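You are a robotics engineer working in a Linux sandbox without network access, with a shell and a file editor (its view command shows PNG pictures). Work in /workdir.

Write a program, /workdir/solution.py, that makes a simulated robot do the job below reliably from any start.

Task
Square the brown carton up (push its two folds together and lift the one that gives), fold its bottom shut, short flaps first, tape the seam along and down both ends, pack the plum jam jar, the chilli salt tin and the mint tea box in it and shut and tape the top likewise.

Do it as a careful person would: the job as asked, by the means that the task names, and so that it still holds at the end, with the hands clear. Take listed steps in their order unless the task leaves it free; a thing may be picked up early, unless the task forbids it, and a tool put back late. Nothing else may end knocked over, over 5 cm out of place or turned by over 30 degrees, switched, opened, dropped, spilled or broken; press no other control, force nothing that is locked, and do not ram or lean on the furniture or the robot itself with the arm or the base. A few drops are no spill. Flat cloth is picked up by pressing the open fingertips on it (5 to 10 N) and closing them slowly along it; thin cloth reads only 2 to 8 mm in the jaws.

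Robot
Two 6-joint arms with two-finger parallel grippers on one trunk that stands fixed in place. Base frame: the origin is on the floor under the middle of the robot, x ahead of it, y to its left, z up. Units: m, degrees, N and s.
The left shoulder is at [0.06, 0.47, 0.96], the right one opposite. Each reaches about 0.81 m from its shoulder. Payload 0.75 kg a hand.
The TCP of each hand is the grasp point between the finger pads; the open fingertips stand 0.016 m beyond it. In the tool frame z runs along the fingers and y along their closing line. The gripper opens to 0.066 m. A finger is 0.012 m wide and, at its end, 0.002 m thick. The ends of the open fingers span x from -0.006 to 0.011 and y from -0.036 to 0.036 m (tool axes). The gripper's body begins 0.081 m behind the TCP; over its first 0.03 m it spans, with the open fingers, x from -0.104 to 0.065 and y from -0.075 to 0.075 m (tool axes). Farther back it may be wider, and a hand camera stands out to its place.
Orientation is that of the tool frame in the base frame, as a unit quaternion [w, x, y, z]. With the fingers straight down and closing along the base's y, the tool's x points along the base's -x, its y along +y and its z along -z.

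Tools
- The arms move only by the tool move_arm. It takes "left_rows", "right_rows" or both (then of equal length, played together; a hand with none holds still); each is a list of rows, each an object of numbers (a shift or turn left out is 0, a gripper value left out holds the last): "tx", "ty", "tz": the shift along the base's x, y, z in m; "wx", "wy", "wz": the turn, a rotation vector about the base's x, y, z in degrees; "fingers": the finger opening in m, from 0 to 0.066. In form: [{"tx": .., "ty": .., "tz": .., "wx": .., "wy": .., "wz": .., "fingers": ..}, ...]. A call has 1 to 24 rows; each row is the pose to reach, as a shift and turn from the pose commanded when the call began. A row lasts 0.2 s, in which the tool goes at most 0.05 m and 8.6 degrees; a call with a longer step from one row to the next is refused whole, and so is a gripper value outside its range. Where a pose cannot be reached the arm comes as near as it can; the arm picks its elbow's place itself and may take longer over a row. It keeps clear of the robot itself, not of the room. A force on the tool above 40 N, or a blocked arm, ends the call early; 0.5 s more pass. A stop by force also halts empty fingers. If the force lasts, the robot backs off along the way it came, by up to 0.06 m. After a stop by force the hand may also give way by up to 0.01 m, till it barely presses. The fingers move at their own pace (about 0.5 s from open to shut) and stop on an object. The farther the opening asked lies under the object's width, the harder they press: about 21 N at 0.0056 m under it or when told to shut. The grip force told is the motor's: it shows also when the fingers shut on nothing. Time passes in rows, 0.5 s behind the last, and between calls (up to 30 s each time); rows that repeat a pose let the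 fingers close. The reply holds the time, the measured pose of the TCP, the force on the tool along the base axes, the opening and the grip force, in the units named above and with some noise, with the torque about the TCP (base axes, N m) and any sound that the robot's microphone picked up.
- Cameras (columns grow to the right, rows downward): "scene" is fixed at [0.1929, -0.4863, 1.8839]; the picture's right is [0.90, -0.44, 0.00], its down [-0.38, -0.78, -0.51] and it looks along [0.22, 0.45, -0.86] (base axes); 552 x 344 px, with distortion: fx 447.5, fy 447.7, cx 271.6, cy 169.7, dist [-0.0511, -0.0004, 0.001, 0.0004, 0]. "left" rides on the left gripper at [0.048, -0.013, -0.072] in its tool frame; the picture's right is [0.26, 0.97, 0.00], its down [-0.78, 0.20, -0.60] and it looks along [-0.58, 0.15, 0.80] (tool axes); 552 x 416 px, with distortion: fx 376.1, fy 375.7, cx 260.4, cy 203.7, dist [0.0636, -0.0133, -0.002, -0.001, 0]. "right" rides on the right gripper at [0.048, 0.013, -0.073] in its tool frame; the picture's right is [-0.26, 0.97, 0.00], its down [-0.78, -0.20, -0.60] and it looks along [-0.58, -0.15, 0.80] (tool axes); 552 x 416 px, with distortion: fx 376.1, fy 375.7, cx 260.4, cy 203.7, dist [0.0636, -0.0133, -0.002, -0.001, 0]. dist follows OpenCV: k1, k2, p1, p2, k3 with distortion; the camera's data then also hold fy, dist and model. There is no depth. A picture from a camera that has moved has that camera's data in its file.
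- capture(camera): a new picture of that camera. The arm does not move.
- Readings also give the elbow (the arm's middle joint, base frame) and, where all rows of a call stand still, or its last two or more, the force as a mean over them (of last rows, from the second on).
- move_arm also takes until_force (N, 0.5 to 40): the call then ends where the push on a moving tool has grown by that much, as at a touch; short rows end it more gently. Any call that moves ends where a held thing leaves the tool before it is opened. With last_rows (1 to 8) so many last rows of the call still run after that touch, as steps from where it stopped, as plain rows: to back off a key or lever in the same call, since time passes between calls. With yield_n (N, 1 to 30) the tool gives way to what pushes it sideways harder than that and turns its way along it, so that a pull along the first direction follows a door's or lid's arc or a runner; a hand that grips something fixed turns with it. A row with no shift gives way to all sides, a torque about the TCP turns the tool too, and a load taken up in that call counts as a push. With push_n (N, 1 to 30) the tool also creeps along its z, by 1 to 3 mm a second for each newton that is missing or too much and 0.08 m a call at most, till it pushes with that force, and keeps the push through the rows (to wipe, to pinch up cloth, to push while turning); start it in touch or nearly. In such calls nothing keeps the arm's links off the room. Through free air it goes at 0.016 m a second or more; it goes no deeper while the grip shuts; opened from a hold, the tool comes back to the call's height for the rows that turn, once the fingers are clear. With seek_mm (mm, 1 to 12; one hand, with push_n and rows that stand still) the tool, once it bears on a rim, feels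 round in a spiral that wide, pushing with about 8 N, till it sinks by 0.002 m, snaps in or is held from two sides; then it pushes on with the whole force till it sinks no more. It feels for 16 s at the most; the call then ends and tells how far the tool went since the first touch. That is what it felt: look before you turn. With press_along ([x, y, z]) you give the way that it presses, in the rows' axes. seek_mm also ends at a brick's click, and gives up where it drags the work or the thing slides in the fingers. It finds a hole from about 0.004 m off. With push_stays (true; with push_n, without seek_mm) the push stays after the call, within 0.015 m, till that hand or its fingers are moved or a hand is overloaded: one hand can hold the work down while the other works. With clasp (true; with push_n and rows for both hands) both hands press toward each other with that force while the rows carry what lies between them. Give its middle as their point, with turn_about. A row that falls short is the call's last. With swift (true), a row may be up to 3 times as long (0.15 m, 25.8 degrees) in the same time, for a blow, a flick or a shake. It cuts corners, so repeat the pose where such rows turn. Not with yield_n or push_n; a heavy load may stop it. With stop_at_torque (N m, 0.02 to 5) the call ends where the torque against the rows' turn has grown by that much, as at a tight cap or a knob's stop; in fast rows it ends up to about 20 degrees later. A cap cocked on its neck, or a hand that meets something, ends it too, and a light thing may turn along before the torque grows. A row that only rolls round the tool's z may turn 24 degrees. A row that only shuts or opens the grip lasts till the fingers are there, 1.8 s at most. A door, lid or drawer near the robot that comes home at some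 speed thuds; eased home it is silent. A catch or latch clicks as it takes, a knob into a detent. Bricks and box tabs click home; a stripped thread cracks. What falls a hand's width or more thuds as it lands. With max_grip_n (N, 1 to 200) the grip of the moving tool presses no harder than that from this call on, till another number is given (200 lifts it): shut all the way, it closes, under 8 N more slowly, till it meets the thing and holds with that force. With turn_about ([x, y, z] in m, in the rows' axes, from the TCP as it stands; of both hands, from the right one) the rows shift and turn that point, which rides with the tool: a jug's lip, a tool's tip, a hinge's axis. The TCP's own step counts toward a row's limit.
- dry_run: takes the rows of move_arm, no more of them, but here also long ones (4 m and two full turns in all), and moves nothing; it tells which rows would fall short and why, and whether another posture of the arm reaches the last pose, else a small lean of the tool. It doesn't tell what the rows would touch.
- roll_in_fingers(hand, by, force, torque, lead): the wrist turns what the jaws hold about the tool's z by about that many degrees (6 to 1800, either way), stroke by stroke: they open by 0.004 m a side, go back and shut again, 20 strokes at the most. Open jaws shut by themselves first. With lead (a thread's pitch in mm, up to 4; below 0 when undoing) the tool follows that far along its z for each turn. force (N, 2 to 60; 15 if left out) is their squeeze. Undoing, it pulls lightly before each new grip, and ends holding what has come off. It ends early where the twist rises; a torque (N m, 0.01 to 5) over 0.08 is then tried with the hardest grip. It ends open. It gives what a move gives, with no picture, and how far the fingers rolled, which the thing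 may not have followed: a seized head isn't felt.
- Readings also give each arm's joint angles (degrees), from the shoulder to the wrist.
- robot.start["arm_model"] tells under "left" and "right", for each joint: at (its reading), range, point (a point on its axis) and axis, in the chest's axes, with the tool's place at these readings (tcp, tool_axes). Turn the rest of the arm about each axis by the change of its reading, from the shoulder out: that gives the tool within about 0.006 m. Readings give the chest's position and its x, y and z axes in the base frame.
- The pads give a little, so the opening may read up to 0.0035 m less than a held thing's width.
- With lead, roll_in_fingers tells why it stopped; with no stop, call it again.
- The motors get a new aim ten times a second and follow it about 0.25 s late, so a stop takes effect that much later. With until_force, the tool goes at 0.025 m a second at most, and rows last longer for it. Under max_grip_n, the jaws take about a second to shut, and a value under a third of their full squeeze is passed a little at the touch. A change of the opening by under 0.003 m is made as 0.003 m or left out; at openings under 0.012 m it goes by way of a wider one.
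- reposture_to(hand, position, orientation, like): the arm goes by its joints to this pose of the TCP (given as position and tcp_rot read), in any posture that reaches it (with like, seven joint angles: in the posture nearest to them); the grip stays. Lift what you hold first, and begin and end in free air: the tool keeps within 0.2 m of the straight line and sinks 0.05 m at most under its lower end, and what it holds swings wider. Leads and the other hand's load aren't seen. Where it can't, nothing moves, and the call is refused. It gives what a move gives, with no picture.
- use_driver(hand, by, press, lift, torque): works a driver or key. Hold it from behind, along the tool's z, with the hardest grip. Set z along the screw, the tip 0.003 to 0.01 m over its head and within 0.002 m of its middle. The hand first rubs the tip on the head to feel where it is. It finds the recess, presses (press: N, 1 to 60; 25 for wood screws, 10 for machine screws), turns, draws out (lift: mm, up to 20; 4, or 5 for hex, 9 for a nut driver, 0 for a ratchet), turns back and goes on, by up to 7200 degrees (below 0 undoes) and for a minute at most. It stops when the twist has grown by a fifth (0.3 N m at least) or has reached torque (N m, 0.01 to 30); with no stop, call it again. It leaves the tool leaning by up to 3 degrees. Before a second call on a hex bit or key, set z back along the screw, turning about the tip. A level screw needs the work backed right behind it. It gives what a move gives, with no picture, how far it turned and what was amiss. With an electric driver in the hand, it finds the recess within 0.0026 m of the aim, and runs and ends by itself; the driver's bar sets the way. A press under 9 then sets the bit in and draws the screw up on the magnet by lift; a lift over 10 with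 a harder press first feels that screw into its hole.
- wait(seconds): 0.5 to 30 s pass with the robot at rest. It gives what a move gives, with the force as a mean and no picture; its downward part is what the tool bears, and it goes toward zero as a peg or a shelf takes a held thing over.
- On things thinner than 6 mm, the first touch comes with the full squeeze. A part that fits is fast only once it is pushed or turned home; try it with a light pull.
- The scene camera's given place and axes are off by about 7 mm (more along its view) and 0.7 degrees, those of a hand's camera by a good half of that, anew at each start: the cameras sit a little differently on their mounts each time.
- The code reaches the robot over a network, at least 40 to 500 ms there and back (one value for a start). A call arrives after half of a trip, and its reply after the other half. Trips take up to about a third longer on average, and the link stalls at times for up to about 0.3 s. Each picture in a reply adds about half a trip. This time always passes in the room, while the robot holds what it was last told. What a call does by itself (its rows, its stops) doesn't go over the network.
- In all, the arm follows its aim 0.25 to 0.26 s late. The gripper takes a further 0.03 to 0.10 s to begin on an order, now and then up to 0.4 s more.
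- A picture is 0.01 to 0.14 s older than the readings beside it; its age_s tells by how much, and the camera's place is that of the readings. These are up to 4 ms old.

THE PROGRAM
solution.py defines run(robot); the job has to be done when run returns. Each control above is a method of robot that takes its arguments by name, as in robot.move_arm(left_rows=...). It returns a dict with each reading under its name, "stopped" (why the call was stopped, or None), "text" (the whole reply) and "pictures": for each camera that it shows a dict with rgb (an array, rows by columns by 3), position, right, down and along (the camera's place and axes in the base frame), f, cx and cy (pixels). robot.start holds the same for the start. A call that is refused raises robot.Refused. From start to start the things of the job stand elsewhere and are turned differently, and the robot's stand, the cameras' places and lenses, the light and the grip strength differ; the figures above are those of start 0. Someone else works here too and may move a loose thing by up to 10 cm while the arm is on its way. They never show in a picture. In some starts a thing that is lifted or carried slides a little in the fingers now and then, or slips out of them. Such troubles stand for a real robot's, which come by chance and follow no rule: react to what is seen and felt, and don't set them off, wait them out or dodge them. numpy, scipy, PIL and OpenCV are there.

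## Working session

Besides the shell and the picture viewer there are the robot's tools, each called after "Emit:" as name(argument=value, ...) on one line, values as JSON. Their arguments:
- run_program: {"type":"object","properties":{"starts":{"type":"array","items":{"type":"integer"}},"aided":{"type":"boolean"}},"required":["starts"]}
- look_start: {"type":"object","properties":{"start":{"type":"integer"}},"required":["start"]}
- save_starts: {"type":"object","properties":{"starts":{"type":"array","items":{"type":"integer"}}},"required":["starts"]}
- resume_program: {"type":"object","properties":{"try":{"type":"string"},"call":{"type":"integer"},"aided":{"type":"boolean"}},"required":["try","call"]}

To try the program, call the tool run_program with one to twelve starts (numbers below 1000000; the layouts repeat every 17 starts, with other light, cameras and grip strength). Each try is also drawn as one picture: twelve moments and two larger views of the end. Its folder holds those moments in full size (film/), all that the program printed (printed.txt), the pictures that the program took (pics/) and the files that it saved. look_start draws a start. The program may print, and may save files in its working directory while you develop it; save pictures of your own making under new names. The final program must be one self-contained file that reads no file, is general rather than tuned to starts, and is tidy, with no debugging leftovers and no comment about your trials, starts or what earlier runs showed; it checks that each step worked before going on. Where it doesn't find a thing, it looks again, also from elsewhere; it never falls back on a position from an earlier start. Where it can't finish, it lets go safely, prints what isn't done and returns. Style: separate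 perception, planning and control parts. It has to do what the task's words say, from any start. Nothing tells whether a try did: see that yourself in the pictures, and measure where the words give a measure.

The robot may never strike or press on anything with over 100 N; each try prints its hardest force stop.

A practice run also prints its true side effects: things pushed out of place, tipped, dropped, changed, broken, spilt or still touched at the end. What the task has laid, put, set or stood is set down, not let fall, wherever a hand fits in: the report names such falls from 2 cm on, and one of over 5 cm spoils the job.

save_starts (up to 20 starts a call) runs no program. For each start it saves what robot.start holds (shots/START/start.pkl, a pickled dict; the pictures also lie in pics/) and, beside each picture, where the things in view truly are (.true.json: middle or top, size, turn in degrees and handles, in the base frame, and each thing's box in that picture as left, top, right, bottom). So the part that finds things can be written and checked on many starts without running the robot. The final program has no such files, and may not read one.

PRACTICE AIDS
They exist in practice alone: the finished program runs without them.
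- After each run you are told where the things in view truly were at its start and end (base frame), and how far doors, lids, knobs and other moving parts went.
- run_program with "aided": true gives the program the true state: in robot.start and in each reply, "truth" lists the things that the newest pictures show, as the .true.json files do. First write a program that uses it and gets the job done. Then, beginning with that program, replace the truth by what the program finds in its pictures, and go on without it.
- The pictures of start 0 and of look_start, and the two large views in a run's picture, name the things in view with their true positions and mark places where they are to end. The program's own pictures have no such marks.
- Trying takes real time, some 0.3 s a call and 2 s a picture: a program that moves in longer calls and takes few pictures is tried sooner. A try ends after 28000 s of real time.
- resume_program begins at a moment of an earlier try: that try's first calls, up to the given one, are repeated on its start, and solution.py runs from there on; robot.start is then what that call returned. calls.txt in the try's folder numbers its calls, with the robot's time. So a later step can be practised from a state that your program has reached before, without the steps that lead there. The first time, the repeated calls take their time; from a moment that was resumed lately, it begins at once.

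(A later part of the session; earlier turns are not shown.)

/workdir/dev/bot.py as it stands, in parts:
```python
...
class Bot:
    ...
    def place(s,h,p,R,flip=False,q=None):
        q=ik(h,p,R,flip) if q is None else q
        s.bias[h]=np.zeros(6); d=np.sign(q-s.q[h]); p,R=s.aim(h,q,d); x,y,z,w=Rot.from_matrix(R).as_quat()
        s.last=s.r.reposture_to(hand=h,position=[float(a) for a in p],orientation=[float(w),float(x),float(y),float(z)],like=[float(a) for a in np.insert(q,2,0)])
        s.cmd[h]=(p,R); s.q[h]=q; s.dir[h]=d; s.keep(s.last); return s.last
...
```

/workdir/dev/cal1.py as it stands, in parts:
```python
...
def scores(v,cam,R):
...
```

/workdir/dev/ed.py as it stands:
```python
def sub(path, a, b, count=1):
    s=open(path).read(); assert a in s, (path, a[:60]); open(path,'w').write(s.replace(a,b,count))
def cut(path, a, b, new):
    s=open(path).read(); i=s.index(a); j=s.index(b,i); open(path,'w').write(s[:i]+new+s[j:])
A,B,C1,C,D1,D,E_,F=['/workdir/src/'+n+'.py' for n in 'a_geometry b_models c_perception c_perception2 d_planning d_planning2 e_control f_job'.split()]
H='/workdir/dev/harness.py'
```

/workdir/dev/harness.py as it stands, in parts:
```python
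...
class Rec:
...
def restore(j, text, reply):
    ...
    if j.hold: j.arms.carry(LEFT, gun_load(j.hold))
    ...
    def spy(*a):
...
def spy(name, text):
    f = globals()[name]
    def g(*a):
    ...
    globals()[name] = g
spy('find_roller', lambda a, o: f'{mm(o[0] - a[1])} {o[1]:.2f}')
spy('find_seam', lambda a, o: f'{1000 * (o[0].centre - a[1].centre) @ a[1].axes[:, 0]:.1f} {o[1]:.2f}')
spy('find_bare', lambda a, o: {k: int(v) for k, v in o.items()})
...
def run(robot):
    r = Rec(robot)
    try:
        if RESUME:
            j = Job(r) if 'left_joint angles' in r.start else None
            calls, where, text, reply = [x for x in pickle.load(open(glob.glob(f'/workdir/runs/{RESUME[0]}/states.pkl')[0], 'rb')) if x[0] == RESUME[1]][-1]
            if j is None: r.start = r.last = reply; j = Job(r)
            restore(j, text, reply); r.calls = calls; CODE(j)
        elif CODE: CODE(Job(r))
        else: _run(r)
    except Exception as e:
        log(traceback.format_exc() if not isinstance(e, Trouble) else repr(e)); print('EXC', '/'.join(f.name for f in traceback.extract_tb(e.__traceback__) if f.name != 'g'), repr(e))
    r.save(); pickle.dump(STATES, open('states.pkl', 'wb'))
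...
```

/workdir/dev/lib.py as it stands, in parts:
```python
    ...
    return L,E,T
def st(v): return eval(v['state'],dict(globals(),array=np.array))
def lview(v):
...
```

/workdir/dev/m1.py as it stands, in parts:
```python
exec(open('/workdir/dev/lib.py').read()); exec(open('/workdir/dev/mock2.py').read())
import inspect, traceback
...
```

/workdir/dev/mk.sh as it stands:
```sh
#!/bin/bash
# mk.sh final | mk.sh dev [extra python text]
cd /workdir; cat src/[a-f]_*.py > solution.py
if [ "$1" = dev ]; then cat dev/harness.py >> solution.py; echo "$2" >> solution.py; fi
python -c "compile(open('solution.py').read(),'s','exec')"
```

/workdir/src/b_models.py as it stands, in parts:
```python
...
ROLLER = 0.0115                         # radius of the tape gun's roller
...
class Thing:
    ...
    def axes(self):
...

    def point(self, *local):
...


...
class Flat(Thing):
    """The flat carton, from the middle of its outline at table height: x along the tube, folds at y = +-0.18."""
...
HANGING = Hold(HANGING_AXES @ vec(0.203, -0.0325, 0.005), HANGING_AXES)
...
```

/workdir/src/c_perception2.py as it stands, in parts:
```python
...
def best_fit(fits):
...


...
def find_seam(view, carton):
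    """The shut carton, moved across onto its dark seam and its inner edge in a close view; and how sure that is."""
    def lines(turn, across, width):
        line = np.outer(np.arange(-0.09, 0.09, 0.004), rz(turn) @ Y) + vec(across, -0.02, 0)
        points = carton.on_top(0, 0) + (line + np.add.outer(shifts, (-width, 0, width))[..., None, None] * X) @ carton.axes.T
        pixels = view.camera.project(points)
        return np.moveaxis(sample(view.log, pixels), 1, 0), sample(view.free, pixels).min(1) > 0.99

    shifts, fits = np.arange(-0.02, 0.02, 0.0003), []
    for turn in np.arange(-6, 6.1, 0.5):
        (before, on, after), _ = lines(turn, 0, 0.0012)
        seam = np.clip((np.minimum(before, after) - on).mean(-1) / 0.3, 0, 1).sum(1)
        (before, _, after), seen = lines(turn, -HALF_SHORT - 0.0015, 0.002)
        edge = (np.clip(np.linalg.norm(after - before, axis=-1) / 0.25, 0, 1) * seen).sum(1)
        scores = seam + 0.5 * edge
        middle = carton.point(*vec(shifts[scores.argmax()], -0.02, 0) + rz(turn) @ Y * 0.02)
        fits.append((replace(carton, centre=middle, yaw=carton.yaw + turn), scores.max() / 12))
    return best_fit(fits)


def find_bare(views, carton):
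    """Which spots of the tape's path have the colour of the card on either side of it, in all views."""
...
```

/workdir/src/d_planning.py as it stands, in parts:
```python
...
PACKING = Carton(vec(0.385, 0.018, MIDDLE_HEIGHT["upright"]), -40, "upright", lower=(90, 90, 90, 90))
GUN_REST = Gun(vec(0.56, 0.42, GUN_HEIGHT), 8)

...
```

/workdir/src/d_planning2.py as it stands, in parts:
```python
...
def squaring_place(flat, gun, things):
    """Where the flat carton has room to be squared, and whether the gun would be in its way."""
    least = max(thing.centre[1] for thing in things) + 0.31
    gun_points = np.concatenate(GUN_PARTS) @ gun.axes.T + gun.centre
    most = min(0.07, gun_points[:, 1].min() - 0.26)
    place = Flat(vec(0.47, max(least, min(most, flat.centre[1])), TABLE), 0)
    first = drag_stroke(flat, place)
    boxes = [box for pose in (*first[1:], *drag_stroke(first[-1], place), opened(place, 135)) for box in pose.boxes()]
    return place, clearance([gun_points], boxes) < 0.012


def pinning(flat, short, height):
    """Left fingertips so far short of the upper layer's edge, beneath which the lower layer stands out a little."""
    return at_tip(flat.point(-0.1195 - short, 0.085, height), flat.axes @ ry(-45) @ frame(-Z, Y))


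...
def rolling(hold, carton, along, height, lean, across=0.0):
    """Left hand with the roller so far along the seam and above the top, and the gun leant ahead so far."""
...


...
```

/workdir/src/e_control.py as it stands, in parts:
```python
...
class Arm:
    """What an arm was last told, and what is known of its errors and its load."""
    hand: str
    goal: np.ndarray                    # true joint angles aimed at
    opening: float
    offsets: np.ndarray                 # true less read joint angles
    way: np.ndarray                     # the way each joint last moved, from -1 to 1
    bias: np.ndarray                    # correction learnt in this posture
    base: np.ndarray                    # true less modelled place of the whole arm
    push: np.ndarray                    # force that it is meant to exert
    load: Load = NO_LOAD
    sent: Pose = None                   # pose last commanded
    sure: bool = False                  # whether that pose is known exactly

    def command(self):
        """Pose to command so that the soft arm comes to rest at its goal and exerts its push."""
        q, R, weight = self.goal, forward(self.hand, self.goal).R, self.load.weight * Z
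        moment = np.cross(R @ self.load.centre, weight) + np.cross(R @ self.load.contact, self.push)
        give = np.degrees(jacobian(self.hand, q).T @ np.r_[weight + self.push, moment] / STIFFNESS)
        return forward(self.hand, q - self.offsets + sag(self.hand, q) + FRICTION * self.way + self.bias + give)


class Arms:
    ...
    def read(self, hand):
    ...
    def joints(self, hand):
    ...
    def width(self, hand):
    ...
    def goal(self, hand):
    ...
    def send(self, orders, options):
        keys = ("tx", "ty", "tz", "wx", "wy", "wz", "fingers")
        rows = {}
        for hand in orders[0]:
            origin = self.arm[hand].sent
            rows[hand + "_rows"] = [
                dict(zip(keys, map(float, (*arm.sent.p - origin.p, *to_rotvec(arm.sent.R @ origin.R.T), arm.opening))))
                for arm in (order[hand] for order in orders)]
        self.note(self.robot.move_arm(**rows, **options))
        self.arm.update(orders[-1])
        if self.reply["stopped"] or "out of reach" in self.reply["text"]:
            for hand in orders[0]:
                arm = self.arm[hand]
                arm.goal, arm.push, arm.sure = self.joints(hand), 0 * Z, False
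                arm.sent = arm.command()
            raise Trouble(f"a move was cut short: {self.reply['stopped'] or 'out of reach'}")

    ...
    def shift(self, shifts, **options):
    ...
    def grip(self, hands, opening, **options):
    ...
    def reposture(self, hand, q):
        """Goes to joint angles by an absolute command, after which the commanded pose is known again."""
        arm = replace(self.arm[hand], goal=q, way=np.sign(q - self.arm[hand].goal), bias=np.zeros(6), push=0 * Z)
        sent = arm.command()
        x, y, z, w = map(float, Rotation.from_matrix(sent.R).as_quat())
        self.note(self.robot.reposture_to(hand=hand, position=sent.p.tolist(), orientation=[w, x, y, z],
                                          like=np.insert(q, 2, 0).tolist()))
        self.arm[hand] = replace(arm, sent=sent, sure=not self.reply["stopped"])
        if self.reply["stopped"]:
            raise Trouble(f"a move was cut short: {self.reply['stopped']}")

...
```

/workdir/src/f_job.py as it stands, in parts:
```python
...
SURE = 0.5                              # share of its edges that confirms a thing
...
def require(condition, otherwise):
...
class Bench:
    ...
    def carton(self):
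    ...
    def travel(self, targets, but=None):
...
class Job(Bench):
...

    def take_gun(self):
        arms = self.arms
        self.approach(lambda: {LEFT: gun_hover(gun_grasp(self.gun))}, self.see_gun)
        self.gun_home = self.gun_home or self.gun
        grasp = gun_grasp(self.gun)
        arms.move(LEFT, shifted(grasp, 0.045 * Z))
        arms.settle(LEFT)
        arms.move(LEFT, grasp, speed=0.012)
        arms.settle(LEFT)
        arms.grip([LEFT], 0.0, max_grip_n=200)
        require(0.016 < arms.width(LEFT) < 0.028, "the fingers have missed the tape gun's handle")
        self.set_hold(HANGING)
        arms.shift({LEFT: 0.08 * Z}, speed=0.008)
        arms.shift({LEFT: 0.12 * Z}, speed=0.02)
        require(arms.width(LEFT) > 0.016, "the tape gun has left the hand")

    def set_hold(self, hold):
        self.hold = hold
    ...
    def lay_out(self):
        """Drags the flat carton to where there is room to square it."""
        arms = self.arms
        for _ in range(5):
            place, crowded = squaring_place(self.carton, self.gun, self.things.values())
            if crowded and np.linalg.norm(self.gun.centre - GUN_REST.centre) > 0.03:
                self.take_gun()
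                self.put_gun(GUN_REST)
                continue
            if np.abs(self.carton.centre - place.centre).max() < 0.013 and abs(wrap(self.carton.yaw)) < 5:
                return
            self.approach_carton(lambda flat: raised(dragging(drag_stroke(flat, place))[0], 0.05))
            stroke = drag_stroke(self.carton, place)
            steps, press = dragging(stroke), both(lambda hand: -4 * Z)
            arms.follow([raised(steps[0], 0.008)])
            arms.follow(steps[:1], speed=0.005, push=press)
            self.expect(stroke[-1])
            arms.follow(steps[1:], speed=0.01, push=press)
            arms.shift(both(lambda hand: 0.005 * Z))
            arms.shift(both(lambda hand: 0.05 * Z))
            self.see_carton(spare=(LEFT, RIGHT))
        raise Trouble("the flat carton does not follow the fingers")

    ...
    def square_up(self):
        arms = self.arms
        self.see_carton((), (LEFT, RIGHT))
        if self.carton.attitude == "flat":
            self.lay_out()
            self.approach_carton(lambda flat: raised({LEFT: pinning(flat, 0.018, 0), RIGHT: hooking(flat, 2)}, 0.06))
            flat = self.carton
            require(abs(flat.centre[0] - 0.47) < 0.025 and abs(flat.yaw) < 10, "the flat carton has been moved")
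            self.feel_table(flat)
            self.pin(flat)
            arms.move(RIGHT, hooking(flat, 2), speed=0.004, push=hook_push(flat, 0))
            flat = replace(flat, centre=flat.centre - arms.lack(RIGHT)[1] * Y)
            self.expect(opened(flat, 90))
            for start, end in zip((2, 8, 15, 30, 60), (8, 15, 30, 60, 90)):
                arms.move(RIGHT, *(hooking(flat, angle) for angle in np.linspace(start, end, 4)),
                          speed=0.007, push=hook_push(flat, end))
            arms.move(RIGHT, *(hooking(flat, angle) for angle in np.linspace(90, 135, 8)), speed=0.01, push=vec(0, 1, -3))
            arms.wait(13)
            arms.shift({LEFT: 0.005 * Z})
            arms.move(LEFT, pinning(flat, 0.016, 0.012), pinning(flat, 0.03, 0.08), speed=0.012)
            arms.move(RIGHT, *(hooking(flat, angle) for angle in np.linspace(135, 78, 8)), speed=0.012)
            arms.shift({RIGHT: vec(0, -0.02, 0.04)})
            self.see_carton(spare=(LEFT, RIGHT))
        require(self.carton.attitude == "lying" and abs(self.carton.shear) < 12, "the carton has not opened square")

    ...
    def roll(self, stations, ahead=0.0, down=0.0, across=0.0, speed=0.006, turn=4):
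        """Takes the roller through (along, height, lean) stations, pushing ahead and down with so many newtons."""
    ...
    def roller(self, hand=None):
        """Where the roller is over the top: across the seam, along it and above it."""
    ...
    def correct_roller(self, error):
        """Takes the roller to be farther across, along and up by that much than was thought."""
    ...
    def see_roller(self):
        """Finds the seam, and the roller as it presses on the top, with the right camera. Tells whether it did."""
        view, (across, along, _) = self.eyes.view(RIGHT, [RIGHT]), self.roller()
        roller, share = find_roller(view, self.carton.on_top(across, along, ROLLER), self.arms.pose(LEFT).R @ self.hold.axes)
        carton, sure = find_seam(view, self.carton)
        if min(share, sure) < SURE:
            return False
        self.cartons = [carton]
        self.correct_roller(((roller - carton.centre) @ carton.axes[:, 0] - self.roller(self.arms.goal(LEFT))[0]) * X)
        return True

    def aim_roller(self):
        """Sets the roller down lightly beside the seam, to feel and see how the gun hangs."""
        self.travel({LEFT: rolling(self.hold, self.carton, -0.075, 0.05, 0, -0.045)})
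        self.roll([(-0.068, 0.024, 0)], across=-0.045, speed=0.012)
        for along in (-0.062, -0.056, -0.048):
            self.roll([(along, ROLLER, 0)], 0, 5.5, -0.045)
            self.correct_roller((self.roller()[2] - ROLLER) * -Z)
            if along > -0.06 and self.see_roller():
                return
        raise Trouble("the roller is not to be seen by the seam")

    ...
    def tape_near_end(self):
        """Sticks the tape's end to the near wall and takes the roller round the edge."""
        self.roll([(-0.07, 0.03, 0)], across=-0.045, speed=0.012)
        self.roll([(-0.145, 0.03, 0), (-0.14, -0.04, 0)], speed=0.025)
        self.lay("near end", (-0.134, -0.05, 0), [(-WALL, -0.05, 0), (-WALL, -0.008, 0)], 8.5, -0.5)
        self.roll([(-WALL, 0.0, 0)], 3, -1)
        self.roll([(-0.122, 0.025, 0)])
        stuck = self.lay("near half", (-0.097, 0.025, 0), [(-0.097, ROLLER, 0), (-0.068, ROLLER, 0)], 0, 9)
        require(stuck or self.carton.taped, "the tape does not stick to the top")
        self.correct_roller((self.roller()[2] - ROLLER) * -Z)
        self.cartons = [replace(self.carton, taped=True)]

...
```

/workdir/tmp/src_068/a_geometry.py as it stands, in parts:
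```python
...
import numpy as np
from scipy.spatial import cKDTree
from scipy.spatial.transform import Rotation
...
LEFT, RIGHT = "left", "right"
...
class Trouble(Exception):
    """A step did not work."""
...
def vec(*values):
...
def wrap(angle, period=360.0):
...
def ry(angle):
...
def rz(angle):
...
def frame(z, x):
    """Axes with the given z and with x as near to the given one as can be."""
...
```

View /workdir/tmp/m.png

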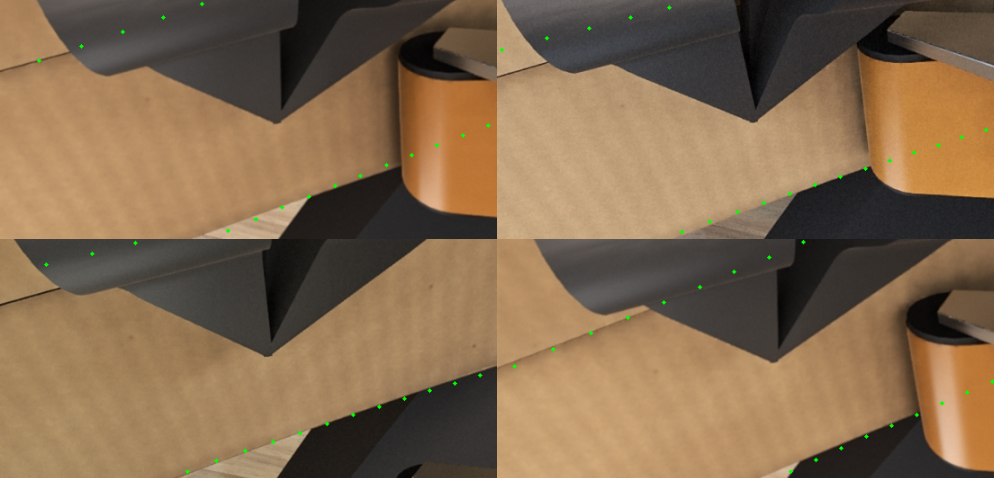

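```bash
cd /workdir; cat > tmp/e.py <<'E'
exec(open('/workdir/dev/ed.py').read())
cut(C,'        scores = seam + 0.5 * edge','    return best_fit(fits)','''        scores = seam + 0.5 * maximum_filter1d(edge, 81)
        middle = carton.point(*vec(shifts[scores.argmax()], -0.02, 0) + rz(turn) @ Y * 0.02)
        fits.append((replace(carton, centre=middle, yaw=carton.yaw + turn), scores.max(), seam[scores.argmax()] / 4))
''')
sub(C,'''    return best_fit(fits)


def find_bare''','''    return best_fit(fits)[::2]


def find_bare''')
sub(C,'"""The shut carton, moved across onto its dark seam and its inner edge in a close view; and how sure that is."""','"""The shut carton, moved onto its dark seam and turned along its inner edge in a close view; and how sure that is."""')
sub(A,'from scipy.spatial import cKDTree','from scipy.ndimage import maximum_filter1d\nfrom scipy.spatial import cKDTree')
E
python tmp/e.py; python tmp/t.py
```

```text
074_start9 -51 [-0.05  -0.058  0.011] 0.88 0.5 1.04 1.9059310973484296
074_start9 -51 [-0.05  -0.051  0.011] 0.89 0.5 1.01 1.9059310973484296
074_start0 -42 [-0.043 -0.058  0.011] 0.94 -2.0 0.88 2.5150007344900174
074_start0 -41 [-0.047 -0.052  0.011] 0.73 -1.0 0.92 2.5150007344900174
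074_start4 0 [-0.027 -0.069  0.011] 0.21 -2.5 1.0 2.773982445317662
070 -57 [-0.053 -0.062  0.011] 0.91 -0.5 0.7 2.1507667142391886
```

```bash
cd /workdir; cat > tmp/e.py <<'E'
exec(open('/workdir/dev/ed.py').read())
cut(F,'        carton, sure = find_seam(view, self.carton)','        return True\n\n    def aim_roller','''        seen, sure = find_seam(view, self.carton)
        if min(share, sure) < SURE:
            return False
        self.correct_roller(((roller - seen.centre) @ seen.axes[:, 0] - self.roller(self.arms.goal(LEFT))[0]) * X)
''')
cut(F,'''        self.travel({LEFT: rolling(self.hold, self.carton, -0.075, 0.05, 0, -0.045)})''','''        raise Trouble("the roller is not to be seen by the seam")''','''        self.travel({LEFT: rolling(self.hold, self.carton, -0.075, 0.05, 0, -0.05)})
        self.roll([(-0.07, 0.024, 0)], across=-0.05, speed=0.012)
        self.roll([(-0.067, ROLLER, 0)], 0, 5.5, -0.05)
        for along, across in ((-0.063, -0.05), (-0.055, -0.06), (-0.05, -0.045)):
            self.correct_roller((self.roller()[2] - ROLLER) * -Z)
            self.roll([(along, ROLLER, 0)], 0, 5.5, across)
            if self.see_roller():
                return
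''')
sub(F,'''        self.roll([(-0.07, 0.03, 0)], across=-0.045, speed=0.012)
''','''        self.roll([(-0.07, 0.03, 0)], across=self.roller()[0], speed=0.012)
''')
cut(F,'''        arms.grip([LEFT], 0.0, max_grip_n=200)
        require(0.016 < arms.width(LEFT) < 0.028''','''        require(arms.width(LEFT) > 0.016, "the tape gun has left the hand")

    def set_hold''','''        arms.grip([LEFT], 0.0, max_grip_n=13)
        require(0.016 < arms.width(LEFT) < 0.028, "the fingers have missed the tape gun's handle")
        self.set_hold(HANGING)
        arms.shift({LEFT: 0.165 * Z}, speed=0.01)
        arms.grip([LEFT], 0.0, max_grip_n=200)
''')
sub(F,'''    def take_gun(self):
''','''    def take_gun(self):
        """Lifts the gun in a light grip, in which it swings down till its handle rests against the hand."""
''')
sub(D1,'flat.axes @ ry(-45) @ frame(-Z, Y)','flat.axes @ ry(-42) @ frame(-Z, Y)') if 'flat.axes @ ry(-45)' in open(D1).read() else sub(D,'flat.axes @ ry(-45) @ frame(-Z, Y)','flat.axes @ ry(-42) @ frame(-Z, Y)')
for p in (D1,D):
    s=open(p).read(); s=s.replace('place = Flat(vec(0.47, max(least','place = Flat(vec(SQUARING_X, max(least'); open(p,'w').write(s)
sub(D1,'GUN_REST = ','SQUARING_X = 0.476                               # where the flat carton leaves the left hand room before the deck\nGUN_REST = ')
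sub(F,'abs(flat.centre[0] - 0.47) < 0.025','abs(flat.centre[0] - SQUARING_X) < 0.025')
sub(F,'if np.abs(self.carton.centre - place.centre).max() < 0.013 and abs(wrap(self.carton.yaw)) < 5:','if (np.abs(self.carton.centre - place.centre) < (0.009, 0.015, 1)).all() and abs(wrap(self.carton.yaw)) < 4.5:')
sub(E_,'''    sure: bool = False                  # whether that pose is known exactly
''','')
sub(E_,'arm.goal, arm.push, arm.sure = self.joints(hand), 0 * Z, False','arm.goal, arm.push = self.joints(hand), 0 * Z')
sub(E_,'replace(arm, sent=sent, sure=not self.reply["stopped"])','replace(arm, sent=sent)')
sub(H,"restore(j, text, reply); r.calls","restore(j, text.replace(', sure=True', '').replace(', sure=False', ''), reply); r.calls")
sub(H,"spy('find_seam', lambda a, o: f'{1000 * (o[0].centre - a[1].centre) @ a[1].axes[:, 0]:.1f} {o[1]:.2f}')","spy('find_seam', lambda a, o: f'{1000 * (o[0].centre - a[1].centre) @ a[1].axes[:, 0]:.1f} {o[0].yaw - a[1].yaw:.1f} {o[1]:.2f}')")
sub('/workdir/dev/lib.py',"def st(v): return eval(v['state'],","def st(v): return eval(v['state'].replace(', sure=True','').replace(', sure=False',''),")
E
python tmp/e.py; grep -n "SQUARING_X" src/*.py | cut -c1-100; python dev/m1.py 9 | cut -c1-600; grep -n "take_gun pic" runs/074_start*/dev.txt
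```

```text
src/d_planning.py:14:SQUARING_X = 0.476                               # where the flat carton leaves
src/d_planning2.py:44:    place = Flat(vec(SQUARING_X, max(least, min(most, flat.centre[1])), TABLE)
src/f_job.py:230:            require(abs(flat.centre[0] - SQUARING_X) < 0.025 and abs(flat.yaw) < 10
    left start [44. 31. 64. -1. 75.  4.] [0.449 0.099 0.966] other 50 []
    left end [56. 17. 87.  0. 58. 15.] [0.342 0.056 0.969] other 4 []
9 t [4, 63, 91, 224, 263, 296, 316, 337, 358, 507, 511] calls 260 cpu 15 {'take_gun/t:cartonr': -2, 'take_gun:cartonr': -2, 'take_gun:backl': 6, 'lay:hands': 2, 'tape_near_end:hands': 4, 'tape_seam:hands': 8, 'turn_over:jointl': 7, 'turn_over:deckr': 5, 'pack:cartonr': -2, 'shut_top:hands': 11, 'put_gun:backl': 7}
runs/074_start0/dev.txt:120:> 152 t=252 close_bottom/close/take_gun pic 62
runs/074_start4/dev.txt:31:> 45 t=86 square_up/lay_out/take_gun pic 21
runs/074_start4/dev.txt:141:> 173 t=271 close_bottom/close/take_gun pic 66
runs/074_start9/dev.txt:115:> 147 t=292 close_bottom/close/take_gun pic 62
```

```bash
cd /workdir; dev/mk.sh dev "SUBST=True
def CODE(j):
    for n,step in j.steps(): step()"
```

```text
(no output)
```

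Emit:
run_program(starts=[9,4,7], aided=true)

```text
start 9: the program ran to its end; ended at 652 s after 335 calls; force stops 0; side effects: none; picture: runs/075_start9/film.png
truly, at the start (base frame, m): brown carton middle [0.415, 0.07, 0.742], turned -90.0 degrees; plum jam jar middle [0.583, -0.303, 0.775], turned 97.0 degrees; brown carton inside top [0.372, 0.07, 0.818], turned -90.0 degrees; chilli salt tin middle [0.494, -0.313, 0.77], turned 97.0 degrees; mint tea box middle [0.404, -0.324, 0.777], turned 97.0 degrees; brown carton left bottom flap middle [0.332, 0.1, 0.748], turned to 0.0 degrees (shut 90.0, open 0.0); brown carton front bottom flap middle [0.328, 0.07, 0.742], turned to 0.0 degrees (shut 90.0, open 0.0); brown carton left wall middle [0.415, 0.1, 0.748], turned to 2.0 degrees (shut 90.0, open 0.0); pantry tray middle [0.494, -0.313, 0.746], turned 97.0 degrees; brown carton right wall middle [0.414, -0.11, 0.744], turned to 2.0 degrees (shut 90.0, open 0.0); brown carton left top flap middle [0.497, 0.1, 0.748], turned to 0.0 degrees (shut 90.0, open 0.0); brown carton front top flap middle [0.501, 0.07, 0.742], turned to 0.0 degrees (shut 90.0, open 0.0); brown carton back wall middle [0.414, -0.08, 0.751], turned to 178.0 degrees (shut 90.0, open 0.0); brown carton back bottom flap middle [0.328, -0.08, 0.751], turned to 0.0 degrees (shut 90.0, open 0.0); brown carton back top flap middle [0.501, -0.08, 0.751], turned to 0.0 degrees (shut 90.0, open 0.0); red tape gun middle [0.456, 0.35, 0.769], turned 0.0 degrees
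truly, at the end (base frame, m): brown carton middle [0.449, -0.033, 0.79], turned -132.0 degrees; plum jam jar middle [0.438, 0.066, 0.778], turned 129.0 degrees; brown carton inside top [0.392, 0.018, 0.748], turned -132.0 degrees; chilli salt tin middle [0.396, 0.019, 0.772], turned 129.0 degrees; mint tea box middle [0.35, -0.028, 0.78], turned 139.0 degrees; brown carton right top flap middle [0.309, -0.076, 0.869], turned to -23.7 degrees (shut 90.0, open 0.0); brown carton back top flap middle [0.32, 0.073, 0.874], turned to -21.1 degrees (shut 90.0, open 0.0); brown carton front top flap middle [0.462, -0.044, 0.873], turned to -25.4 degrees (shut 90.0, open 0.0); brown carton right wall middle [0.319, -0.064, 0.79], turned to 87.4 degrees (shut 90.0, open 0.0); brown carton back wall middle [0.33, 0.064, 0.79], turned to 92.6 degrees (shut 90.0, open 0.0); brown carton left top flap middle [0.47, 0.107, 0.869], turned to -23.3 degrees (shut 90.0, open 0.0); brown carton right bottom flap middle [0.343, -0.035, 0.746], turned to 90.0 degrees (shut 90.0, open 0.0); brown carton back bottom flap middle [0.359, 0.039, 0.742], turned to 90.1 degrees (shut 90.0, open 0.0); brown carton front bottom flap middle [0.421, -0.008, 0.742], turned to 90.3 degrees (shut 90.0, open 0.0); brown carton left wall middle [0.461, 0.095, 0.79], turned to 87.4 degrees (shut 90.0, open 0.0); brown carton left bottom flap middle [0.437, 0.066, 0.746], turned to 90.0 degrees (shut 90.0, open 0.0)
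truly, parts that move: brown carton left bottom flap turns from 90 (shut) to 0 (open) degrees: 0 at the start, -0.3 to 154.6 on the way, 90 at the end; brown carton front bottom flap turns from 90 (shut) to 0 (open) degrees: 0 at the start, 0 to 90.4 on the way, 90.3 at the end; brown carton left wall turns from 90 (shut) to 0 (open) degrees: 2 at the start, 2 to 135 on the way, 87.4 at the end; brown carton right wall turns from 90 (shut) to 0 (open) degrees: 2 at the start, 2 to 92.4 on the way, 87.4 at the end; brown carton left top flap turns from 90 (shut) to 0 (open) degrees: 0 at the start, -49.6 to 0 on the way, -23.3 at the end; brown carton front top flap turns from 90 (shut) to 0 (open) degrees: 0 at the start, -52.8 to 1.8 on the way, -25.4 at the end; brown carton back wall turns from 90 (shut) to 0 (open) degrees: 178 at the start, 45 to 178 on the way, 92.6 at the end; brown carton back bottom flap turns from 90 (shut) to 0 (open) degrees: 0 at the start, 0 to 90.2 on the way, 90.1 at the end
EXC run/CODE/<lambda>/pack/require Trouble('the mint tea box is not to be seen in the carton')

start 4: the program ran to its end; ended at 311 s after 193 calls; force stops 0; side effects: tape gun is still touched; carton back bottom is still touched; picture: runs/075_start4/film.png
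truly, at the start (base frame, m): brown carton middle [0.393, 0.054, 0.742], turned -87.0 degrees; plum jam jar middle [0.55, -0.265, 0.775], turned 103.0 degrees; brown carton inside top [0.351, 0.051, 0.818], turned -87.0 degrees; chilli salt tin middle [0.463, -0.285, 0.77], turned 103.0 degrees; mint tea box middle [0.375, -0.305, 0.777], turned 103.0 degrees; pantry tray middle [0.463, -0.285, 0.746], turned 103.0 degrees; brown carton left bottom flap middle [0.309, 0.079, 0.748], turned to 0.0 degrees (shut 90.0, open 0.0); brown carton front bottom flap middle [0.306, 0.049, 0.742], turned to 0.0 degrees (shut 90.0, open 0.0); brown carton left wall middle [0.391, 0.084, 0.748], turned to 2.0 degrees (shut 90.0, open 0.0); tea towel middle [0.534, -0.551, 0.752], its own corners [[0.391, -0.412, 0.741], [0.41, -0.655, 0.741], [0.662, -0.678, 0.741], [0.659, -0.445, 0.741]], 48% lying open; brown carton right wall middle [0.403, -0.126, 0.744], turned to 2.0 degrees (shut 90.0, open 0.0); brown carton back bottom flap middle [0.315, -0.101, 0.751], turned to 0.0 degrees (shut 90.0, open 0.0); brown carton right top flap middle [0.485, -0.121, 0.744], turned to -0.0 degrees (shut 90.0, open 0.0); brown carton left top flap middle [0.473, 0.089, 0.748], turned to 0.0 degrees (shut 90.0, open 0.0); brown carton back wall middle [0.401, -0.096, 0.751], turned to 178.0 degrees (shut 90.0, open 0.0); brown carton front top flap middle [0.479, 0.059, 0.742], turned to 0.0 degrees (shut 90.0, open 0.0)
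truly, at the end (base frame, m): brown carton middle [0.345, 0.064, 0.864], turned -141.0 degrees; plum jam jar middle [0.55, -0.265, 0.775], turned 103.0 degrees; chilli salt tin middle [0.463, -0.285, 0.77], turned 103.0 degrees; mint tea box middle [0.375, -0.305, 0.777], turned 103.0 degrees; brown carton front bottom flap middle [0.345, 0.064, 0.95], turned to 0.2 degrees (shut 90.0, open 0.0); brown carton back bottom flap middle [0.418, -0.025, 0.912], turned to 90.8 degrees (shut 90.0, open 0.0); brown carton right bottom flap middle [0.337, -0.042, 0.89], turned to 119.0 degrees (shut 90.0, open 0.0); brown carton left bottom flap middle [0.447, 0.048, 0.903], turned to 97.4 degrees (shut 90.0, open 0.0); red tape gun middle [0.291, -0.029, 1.034], turned -2.0 degrees; brown carton right wall middle [0.311, -0.063, 0.864], turned to 90.1 degrees (shut 90.0, open 0.0); brown carton back wall middle [0.443, -0.054, 0.864], turned to 89.9 degrees (shut 90.0, open 0.0); brown carton front top flap middle [0.347, 0.061, 0.778], turned to 5.8 degrees (shut 90.0, open 0.0); brown carton right top flap middle [0.311, -0.063, 0.781], turned to -0.0 degrees (shut 90.0, open 0.0); pantry tray middle [0.463, -0.285, 0.746], turned 103.0 degrees
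truly, parts that move: brown carton left bottom flap turns from 90 (shut) to 0 (open) degrees: 0 at the start, -0.1 to 150.9 on the way, 97.4 at the end; brown carton front bottom flap turns from 90 (shut) to 0 (open) degrees: 0 at the start, 0 to 14.9 on the way, 0.2 at the end; brown carton left wall turns from 90 (shut) to 0 (open) degrees: 2 at the start, 2 to 135 on the way, 90.7 at the end; brown carton right wall turns from 90 (shut) to 0 (open) degrees: 2 at the start, 2 to 92.4 on the way, 90.1 at the end; brown carton back bottom flap turns from 90 (shut) to 0 (open) degrees: 0 at the start, 0 to 90.8 on the way, 90.8 at the end; brown carton right top flap turns from 90 (shut) to 0 (open) degrees: -0 at the start, -0 to -0 on the way, -0 at the end; brown carton left top flap turns from 90 (shut) to 0 (open) degrees: 0 at the start, 0 to 0 on the way, -0 at the end; brown carton back wall turns from 90 (shut) to 0 (open) degrees: 178 at the start, 45 to 178 on the way, 89.9 at the end
EXC run/CODE/close_bottom/close/aim_roller Trouble('the roller is not to be seen by the seam')

start 7: the program ran to its end; ended at 299 s after 161 calls; force stops 0; side effects: carton back is still touched; carton back bottom is still touched; picture: runs/075_start7/film.png
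truly, at the start (base frame, m): plum jam jar middle [0.253, -0.251, 0.775], turned -114.0 degrees; brown carton inside top [0.348, 0.046, 0.818], turned -9.0 degrees; chilli salt tin middle [0.335, -0.288, 0.77], turned -114.0 degrees; mint tea box middle [0.418, -0.324, 0.777], turned -114.0 degrees; brown carton left wall middle [0.325, 0.092, 0.748], turned to 2.0 degrees (shut 90.0, open 0.0); brown carton left top flap middle [0.338, 0.173, 0.748], turned to 0.0 degrees (shut 90.0, open 0.0); brown carton left bottom flap middle [0.312, 0.01, 0.748], turned to 0.0 degrees (shut 90.0, open 0.0); brown carton front top flap middle [0.368, 0.172, 0.742], turned to 0.0 degrees (shut 90.0, open 0.0); brown carton front bottom flap middle [0.342, 0.002, 0.742], turned to 0.0 degrees (shut 90.0, open 0.0); brown carton back wall middle [0.503, 0.064, 0.751], turned to 178.0 degrees (shut 90.0, open 0.0); pantry tray middle [0.335, -0.288, 0.746], turned -114.0 degrees; brown carton back top flap middle [0.516, 0.149, 0.751], turned to 0.0 degrees (shut 90.0, open 0.0); brown carton back bottom flap middle [0.49, -0.021, 0.751], turned to 0.0 degrees (shut 90.0, open 0.0); brown carton right bottom flap middle [0.52, -0.022, 0.744], turned to -0.0 degrees (shut 90.0, open 0.0); red tape gun middle [0.331, 0.375, 0.769], turned 23.0 degrees; tea towel middle [0.434, -0.551, 0.752], its own corners [[0.291, -0.412, 0.741], [0.31, -0.655, 0.741], [0.562, -0.678, 0.741], [0.559, -0.445, 0.741]], 48% lying open
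truly, at the end (base frame, m): brown carton middle [0.354, 0.058, 0.864], turned -140.0 degrees; plum jam jar middle [0.253, -0.251, 0.775], turned -114.0 degrees; chilli salt tin middle [0.335, -0.288, 0.77], turned -114.0 degrees; mint tea box middle [0.418, -0.324, 0.777], turned -114.0 degrees; brown carton front bottom flap middle [0.356, 0.056, 0.95], turned to 4.5 degrees (shut 90.0, open 0.0); brown carton right bottom flap middle [0.353, -0.042, 0.906], turned to 93.3 degrees (shut 90.0, open 0.0); brown carton back bottom flap middle [0.436, -0.028, 0.927], turned to 66.2 degrees (shut 90.0, open 0.0); brown carton left bottom flap middle [0.46, 0.045, 0.909], turned to 89.5 degrees (shut 90.0, open 0.0); brown carton right wall middle [0.325, -0.068, 0.864], turned to 92.3 degrees (shut 90.0, open 0.0); brown carton back wall middle [0.459, -0.055, 0.864], turned to 87.7 degrees (shut 90.0, open 0.0); brown carton right top flap middle [0.325, -0.067, 0.781], turned to -0.0 degrees (shut 90.0, open 0.0); red tape gun middle [0.331, 0.375, 0.769], turned 23.0 degrees; pantry tray middle [0.335, -0.288, 0.746], turned -114.0 degrees; leaflet middle [0.761, 0.019, 0.873], turned -80.0 degrees
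truly, parts that move: brown carton left wall turns from 90 (shut) to 0 (open) degrees: 2 at the start, 2 to 135 on the way, 92.3 at the end; brown carton left top flap turns from 90 (shut) to 0 (open) degrees: 0 at the start, 0 to 0.4 on the way, 0.3 at the end; brown carton left bottom flap turns from 90 (shut) to 0 (open) degrees: 0 at the start, -0.2 to 149.6 on the way, 89.5 at the end; brown carton front top flap turns from 90 (shut) to 0 (open) degrees: 0 at the start, -1.3 to 3.5 on the way, 3.5 at the end; brown carton front bottom flap turns from 90 (shut) to 0 (open) degrees: 0 at the start, 0 to 16.9 on the way, 4.5 at the end; brown carton back wall turns from 90 (shut) to 0 (open) degrees: 178 at the start, 45 to 178 on the way, 87.7 at the end; brown carton back top flap turns from 90 (shut) to 0 (open) degrees: 0 at the start, -0.6 to 3.1 on the way, -0.6 at the end; brown carton back bottom flap turns from 90 (shut) to 0 (open) degrees: 0 at the start, 0 to 66.2 on the way, 66.2 at the end
EXC run/CODE/close_bottom/close/shut_bottom/lay_bar/press_bar/require Trouble('the long flaps do not go down')
```

View /workdir/runs/075_start9/film.png

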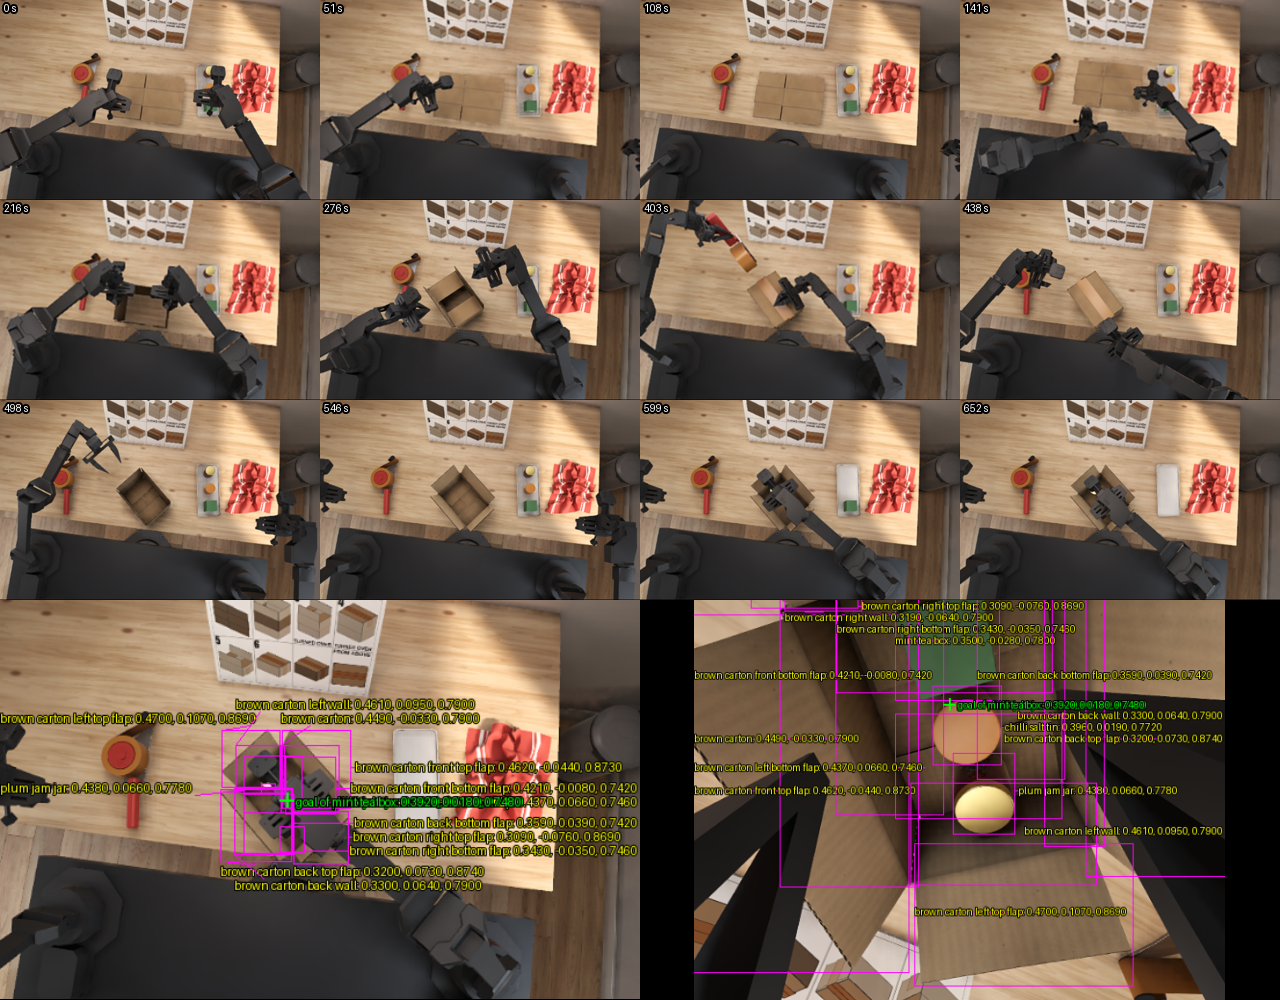

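```bash
cd /workdir; awk '/aim_roller pic/{f=1} /turn_over pic/{f=0} f' runs/075_start9/dev.txt | grep -v "^>\|put_gun" | cut -c1-150 | sed 's/ lack\[[^]]*\]//'; grep "  = " runs/075_start9/dev.txt | tail -22 | cut -c1-200
```

```text
   159 aim_roller travel n21 L w21.8 roller [-44 50 137] TRUE [-66 49 131] lean -13 tilt 97 t6 -0.02 push[0 0 0]  
   160 aim_roller travel n8 L w21.8 roller [-52 -73 48] TRUE [-56 -75 45] lean -0 tilt 89 t6 -0.10 push[0 0 0]  
   161 aim_roller roll n3 L w21.8 roller [-51 -71 23] TRUE [-55 -73 20] lean 0 tilt 89 t6 -0.06 push[0 0 0]  
   162 aim_roller roll n3 L w21.8 roller [-49 -68 14] TRUE [-53 -70 11] lean -0 tilt 90 t6 -0.12 push[0 0 -6]  
   163 aim_roller roll n1 L w21.8 roller [-50 -66 12] TRUE [-54 -66 11] lean -0 tilt 89 t6 -0.07 push[0 0 -6]  
  = find_roller [-3 7 0] 0.90
  = find_seam 0.7 -1.0 1.05
   165 tape_near_end roll n2 L w21.8 roller [-57 -67 28] TRUE [-55 -69 28] lean -0 tilt 89 t6 0.00 push[0 0 0]  
   166 tape_near_end roll n7 L w21.8 roller [-0 -141 -42] TRUE [1 -143 -43] lean 0 tilt 89 t6 -0.03 push[0 0 0] | [381 43 864] -46.0 bot 3
   167 lay roll n1 L w21.8 roller [-0 -134 -53] TRUE [3 -134 -53] lean -0 tilt 89 t6 -0.06 push[0 0 0]  
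   168 lay roll n3 L w23.0 roller [4 -99 -52] TRUE [7 -122 -56] lean 4 tilt 91 t6 0.48 push[0 9 0]  
   169 lay roll n7 L w23.0 roller [5 -99 -7] TRUE [9 -121 -12] lean 4 tilt 91 t6 0.63 push[0 9 0]  !rip
   170 tape_near_end roll n2 L w22.9 roller [4 -102 2] TRUE [8 -121 -2] lean 4 tilt 91 t6 -0.01 push[0 3 1]  
   171 tape_near_end roll n5 L w21.8 roller [1 -118 25] TRUE [12 -120 22] lean 0 tilt 92 t6 -0.04 push[0 0 0]  
   172 lay roll n3 L w21.8 roller [-1 -97 22] TRUE [9 -100 19] lean 0 tilt 92 t6 -0.03 push[0 0 0]  
   173 lay roll n4 L w21.8 roller [3 -98 14] TRUE [11 -102 11] lean 1 tilt 92 t6 -0.12 push[0 0 -9] | [381 43 864] -46.0 bot 3 [93 92 90
   174 lay roll n5 L w21.8 roller [-1 -75 13] TRUE [9 -77 11] lean 1 tilt 92 t6 -0.07 push[0 0 -9] | [380 45 864] -46.0 bot 3 [93 92 90 9
   175 tape_seam shift n6 R w0.0 roller [-0 -75 12] TRUE [9 -77 11] lean 1 tilt 92 t6 -0.06 push[0 0 -9]  
   176 tape_seam move n4 R w0.0 roller [-1 -75 12] TRUE [9 -77 11] lean 1 tilt 92 t6 -0.05 push[0 0 -9]  
  = find_roller [-5 -7 0] 0.41
  = find_seam 0.9 -0.5 8.31
   178 tape_seam move n2 R w0.0 roller [-0 -74 12] TRUE [7 -75 12] lean 0 tilt 92 t6 -0.04 push[0 0 -9]  
   179 lay roll n1 L w21.8 roller [-4 -72 12] TRUE [6 -74 11] lean 0 tilt 91 t6 -0.10 push[0 0 -9]  
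   180 lay roll n18 L w21.8 roller [0 -5 11] TRUE [7 -5 11] lean 10 tilt 91 t6 0.01 push[0 0 -9]  !rip, rip
   181 lay roll n1 L w21.8 roller [-0 -5 11] TRUE [7 -8 11] lean 11 tilt 91 t6 0.03 push[0 0 -9]  
   182 lay roll n21 L w21.8 roller [1 71 10] TRUE [5 66 11] lean 24 tilt 90 t6 0.27 push[0 0 -9]  !rip, rip, rip
   183 lay roll n6 L w22.0 roller [1 85 9] TRUE [5 77 12] lean 30 tilt 90 t6 0.36 push[0 0 -9]  !rip
   184 tape_seam move n4 R w0.0 roller [1 85 9] TRUE [5 77 12] lean 30 tilt 90 t6 0.37 push[0 0 -9]  
   185 tape_seam move n6 R w0.0 roller [0 85 9] TRUE [5 77 12] lean 30 tilt 90 t6 0.34 push[0 0 -9]  
   186 tape_far_end roll n7 L w22.1 roller [-1 101 6] TRUE [4 89 11] lean 38 tilt 91 t6 0.46 push[0 0 -10]  
   187 tape_far_end roll n6 L w22.1 roller [-1 113 5] TRUE [4 101 11] lean 45 tilt 91 t6 0.04 push[0 0 -5]  !rip
   188 tape_far_end roll n13 L w21.8 roller [-2 127 -9] TRUE [4 125 -10] lean 55 tilt 91 t6 -0.28 push[0 0 -1]  
   189 lay roll n3 L w21.8 roller [0 126 -16] TRUE [7 126 -17] lean 59 tilt 91 t6 -0.21 push[0 0 0]  
   190 lay roll n3 L w23.6 roller [1 108 -15] TRUE [5 120 -33] lean 54 tilt 92 t6 -0.77 push[-0 -9 0]  !rip
   191 lay roll n7 L w23.6 roller [0 106 -52] TRUE [6 120 -71] lean 54 tilt 92 t6 -0.61 push[-0 -9 0]  
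   192 tape_far_end roll n8 L w23.6 roller [1 104 -53] TRUE [4 121 -70] lean 42 tilt 92 t6 -0.23 push[0 -5 -1]  
   193 tape_far_end roll n5 L w23.6 roller [0 109 -53] TRUE [6 126 -66] lean 36 tilt 92 t6 -0.30 push[0 -5 -1]  
   194 tape_far_end roll n4 L w23.6 roller [0 113 -52] TRUE [6 133 -64] lean 29 tilt 92 t6 -0.40 push[0 -5 -1]  
   195 tape_far_end roll n4 L w23.6 roller [2 117 -50] TRUE [5 139 -59] lean 23 tilt 92 t6 -0.47 push[0 -5 -1]  
   196 tape_far_end roll n4 L w23.6 roller [4 122 -48] TRUE [3 143 -54] lean 17 tilt 91 t6 -0.53 push[0 -5 -1]  
   197 tape_far_end roll n9 L w23.6 roller [0 150 -51] TRUE [6 170 -61] lean 28 tilt 92 t6 -0.14 push[0 0 0]  
   198 tape_far_end roll n7 L w23.6 roller [-1 164 40] TRUE [2 183 32] lean 24 tilt 92 t6 -0.22 push[0 0 0]  !snap
   199 close shift n6 R w0.0 roller [-1 165 40] TRUE [4 185 33] lean 23 tilt 92 t6 -0.19 push[0 0 0]  
   200 close shift n2 R w0.0 roller [-1 165 40] TRUE [4 185 33] lean 23 tilt 92 t6 -0.19 push[0 0 0]  
  = tape gun pics 66.. shares [0.79] cpu 0.2 found [565 419 769] 8.1 true [569 420 769] 8.0 
   212 check_tape travel n20 L F[-4 1 -1] w66 R lack[-0 -0 -1] F[2 3 0] w66  | [380 46 864] -45.8 bot 3 [93 92 90 90] 
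  = carton pics 68.. shares [0.76, 0.53] cpu 1.4 found [375 45 864] -46.0 bot 3 [90 90 90 90] true [380 46 864] -45.8 bot 3 [93 92 90 90] 
  = find_bare {'near end': 0, 'far end': 0, 'near half': 0, 'far half': 0}
  = find_roller [-3 7 0] 0.90
  = find_seam 0.7 -1.0 1.05
  = find_roller [-5 -7 0] 0.41
  = find_seam 0.9 -0.5 8.31
  = tape gun pics 66.. shares [0.79] cpu 0.2 found [565 419 769] 8.1 true [569 420 769] 8.0 
  = carton pics 68.. shares [0.76, 0.53] cpu 1.4 found [375 45 864] -46.0 bot 3 [90 90 90 90] true [380 46 864] -45.8 bot 3 [93 92 90 90] 
  = find_bare {'near end': 0, 'far end': 0, 'near half': 0, 'far half': 0}
  = carton pics 74.. shares [0.76] cpu 0.7 found [375 45 864] -46.1 bot 3 [90 90 90 90] true [380 46 864] -45.8 bot 3 [93 92 90 90] 
  = carton pics 77.. shares [0.77] cpu 0.7 found [375 46 864] -46.0 bot 2 [90 90 90 90] true [380 46 864] -45.8 bot 3 [93 92 90 90] 
  = carton pics 80.. shares [0.67, 0.4] cpu 1.2 found [392 11 790] -42.6 upr -2 [-1 -1 1 1] true [396 10 790] -42.3 upr -3 [-0 0 1 1] 
  = carton pics 83.. shares [0.69] cpu 0.7 found [392 9 790] -42.4 upr -2 [9 -2 -0 1] true [396 10 790] -42.3 upr -3 [-0 0 1 1] 
  = carton pics 86.. shares [0.68] cpu 0.8 found [390 8 790] -43.3 upr -2 [-24 -23 28 1] true [395 8 790] -43.1 upr -3 [-23 -24 1 1] BAD
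  = carton pics 89.. shares [0.8] cpu 0.3 found [385 17 790] -42.1 upr -3 [-24 -22 -20 -28] true None 
  = plum jam jar pics 90.. shares [0.95] cpu 0.1 found [574 -303 806] 0.0 true [583 -303 806] 7.0 
  = plum jam jar pics 91.. shares [0.57, 0.57] cpu 0.6 found [575 -303 806] -1.6 true [583 -303 806] 7.0 
  = carton pics 93.. shares [0.79] cpu 0.5 found [386 16 790] -42.0 upr -2 [-25 -22 -21 -26] true [390 16 790] -41.8 upr -3 [-23 -24 -21 -25] 
  = chilli salt tin pics 96.. shares [0.91] cpu 0.1 found [486 -312 796] 0.3 true [494 -313 796] 7.0 
  = chilli salt tin pics 97.. shares [0.74] cpu 0.3 found [487 -313 796] -0.0 true [494 -313 796] 7.0 
  = carton pics 99.. shares [0.8] cpu 0.5 found [386 16 790] -42.0 upr -2 [-24 -22 -22 -27] true [390 16 790] -41.8 upr -3 [-23 -24 -21 -25] 
  = mint tea box pics 102.. shares [1.0] cpu 0.1 found [397 -322 810] 6.1 true [404 -323 810] 7.0 
  = mint tea box pics 103.. shares [0.54, 0.54] cpu 0.8 found [398 -324 810] 5.9 true [404 -323 810] 7.0 
  = carton pics 105.. shares [0.82] cpu 0.6 found [385 16 790] -41.6 upr -2 [-23 -22 -21 -27] true [390 16 790] -41.8 upr -3 [-23 -24 -21 -25] 
```

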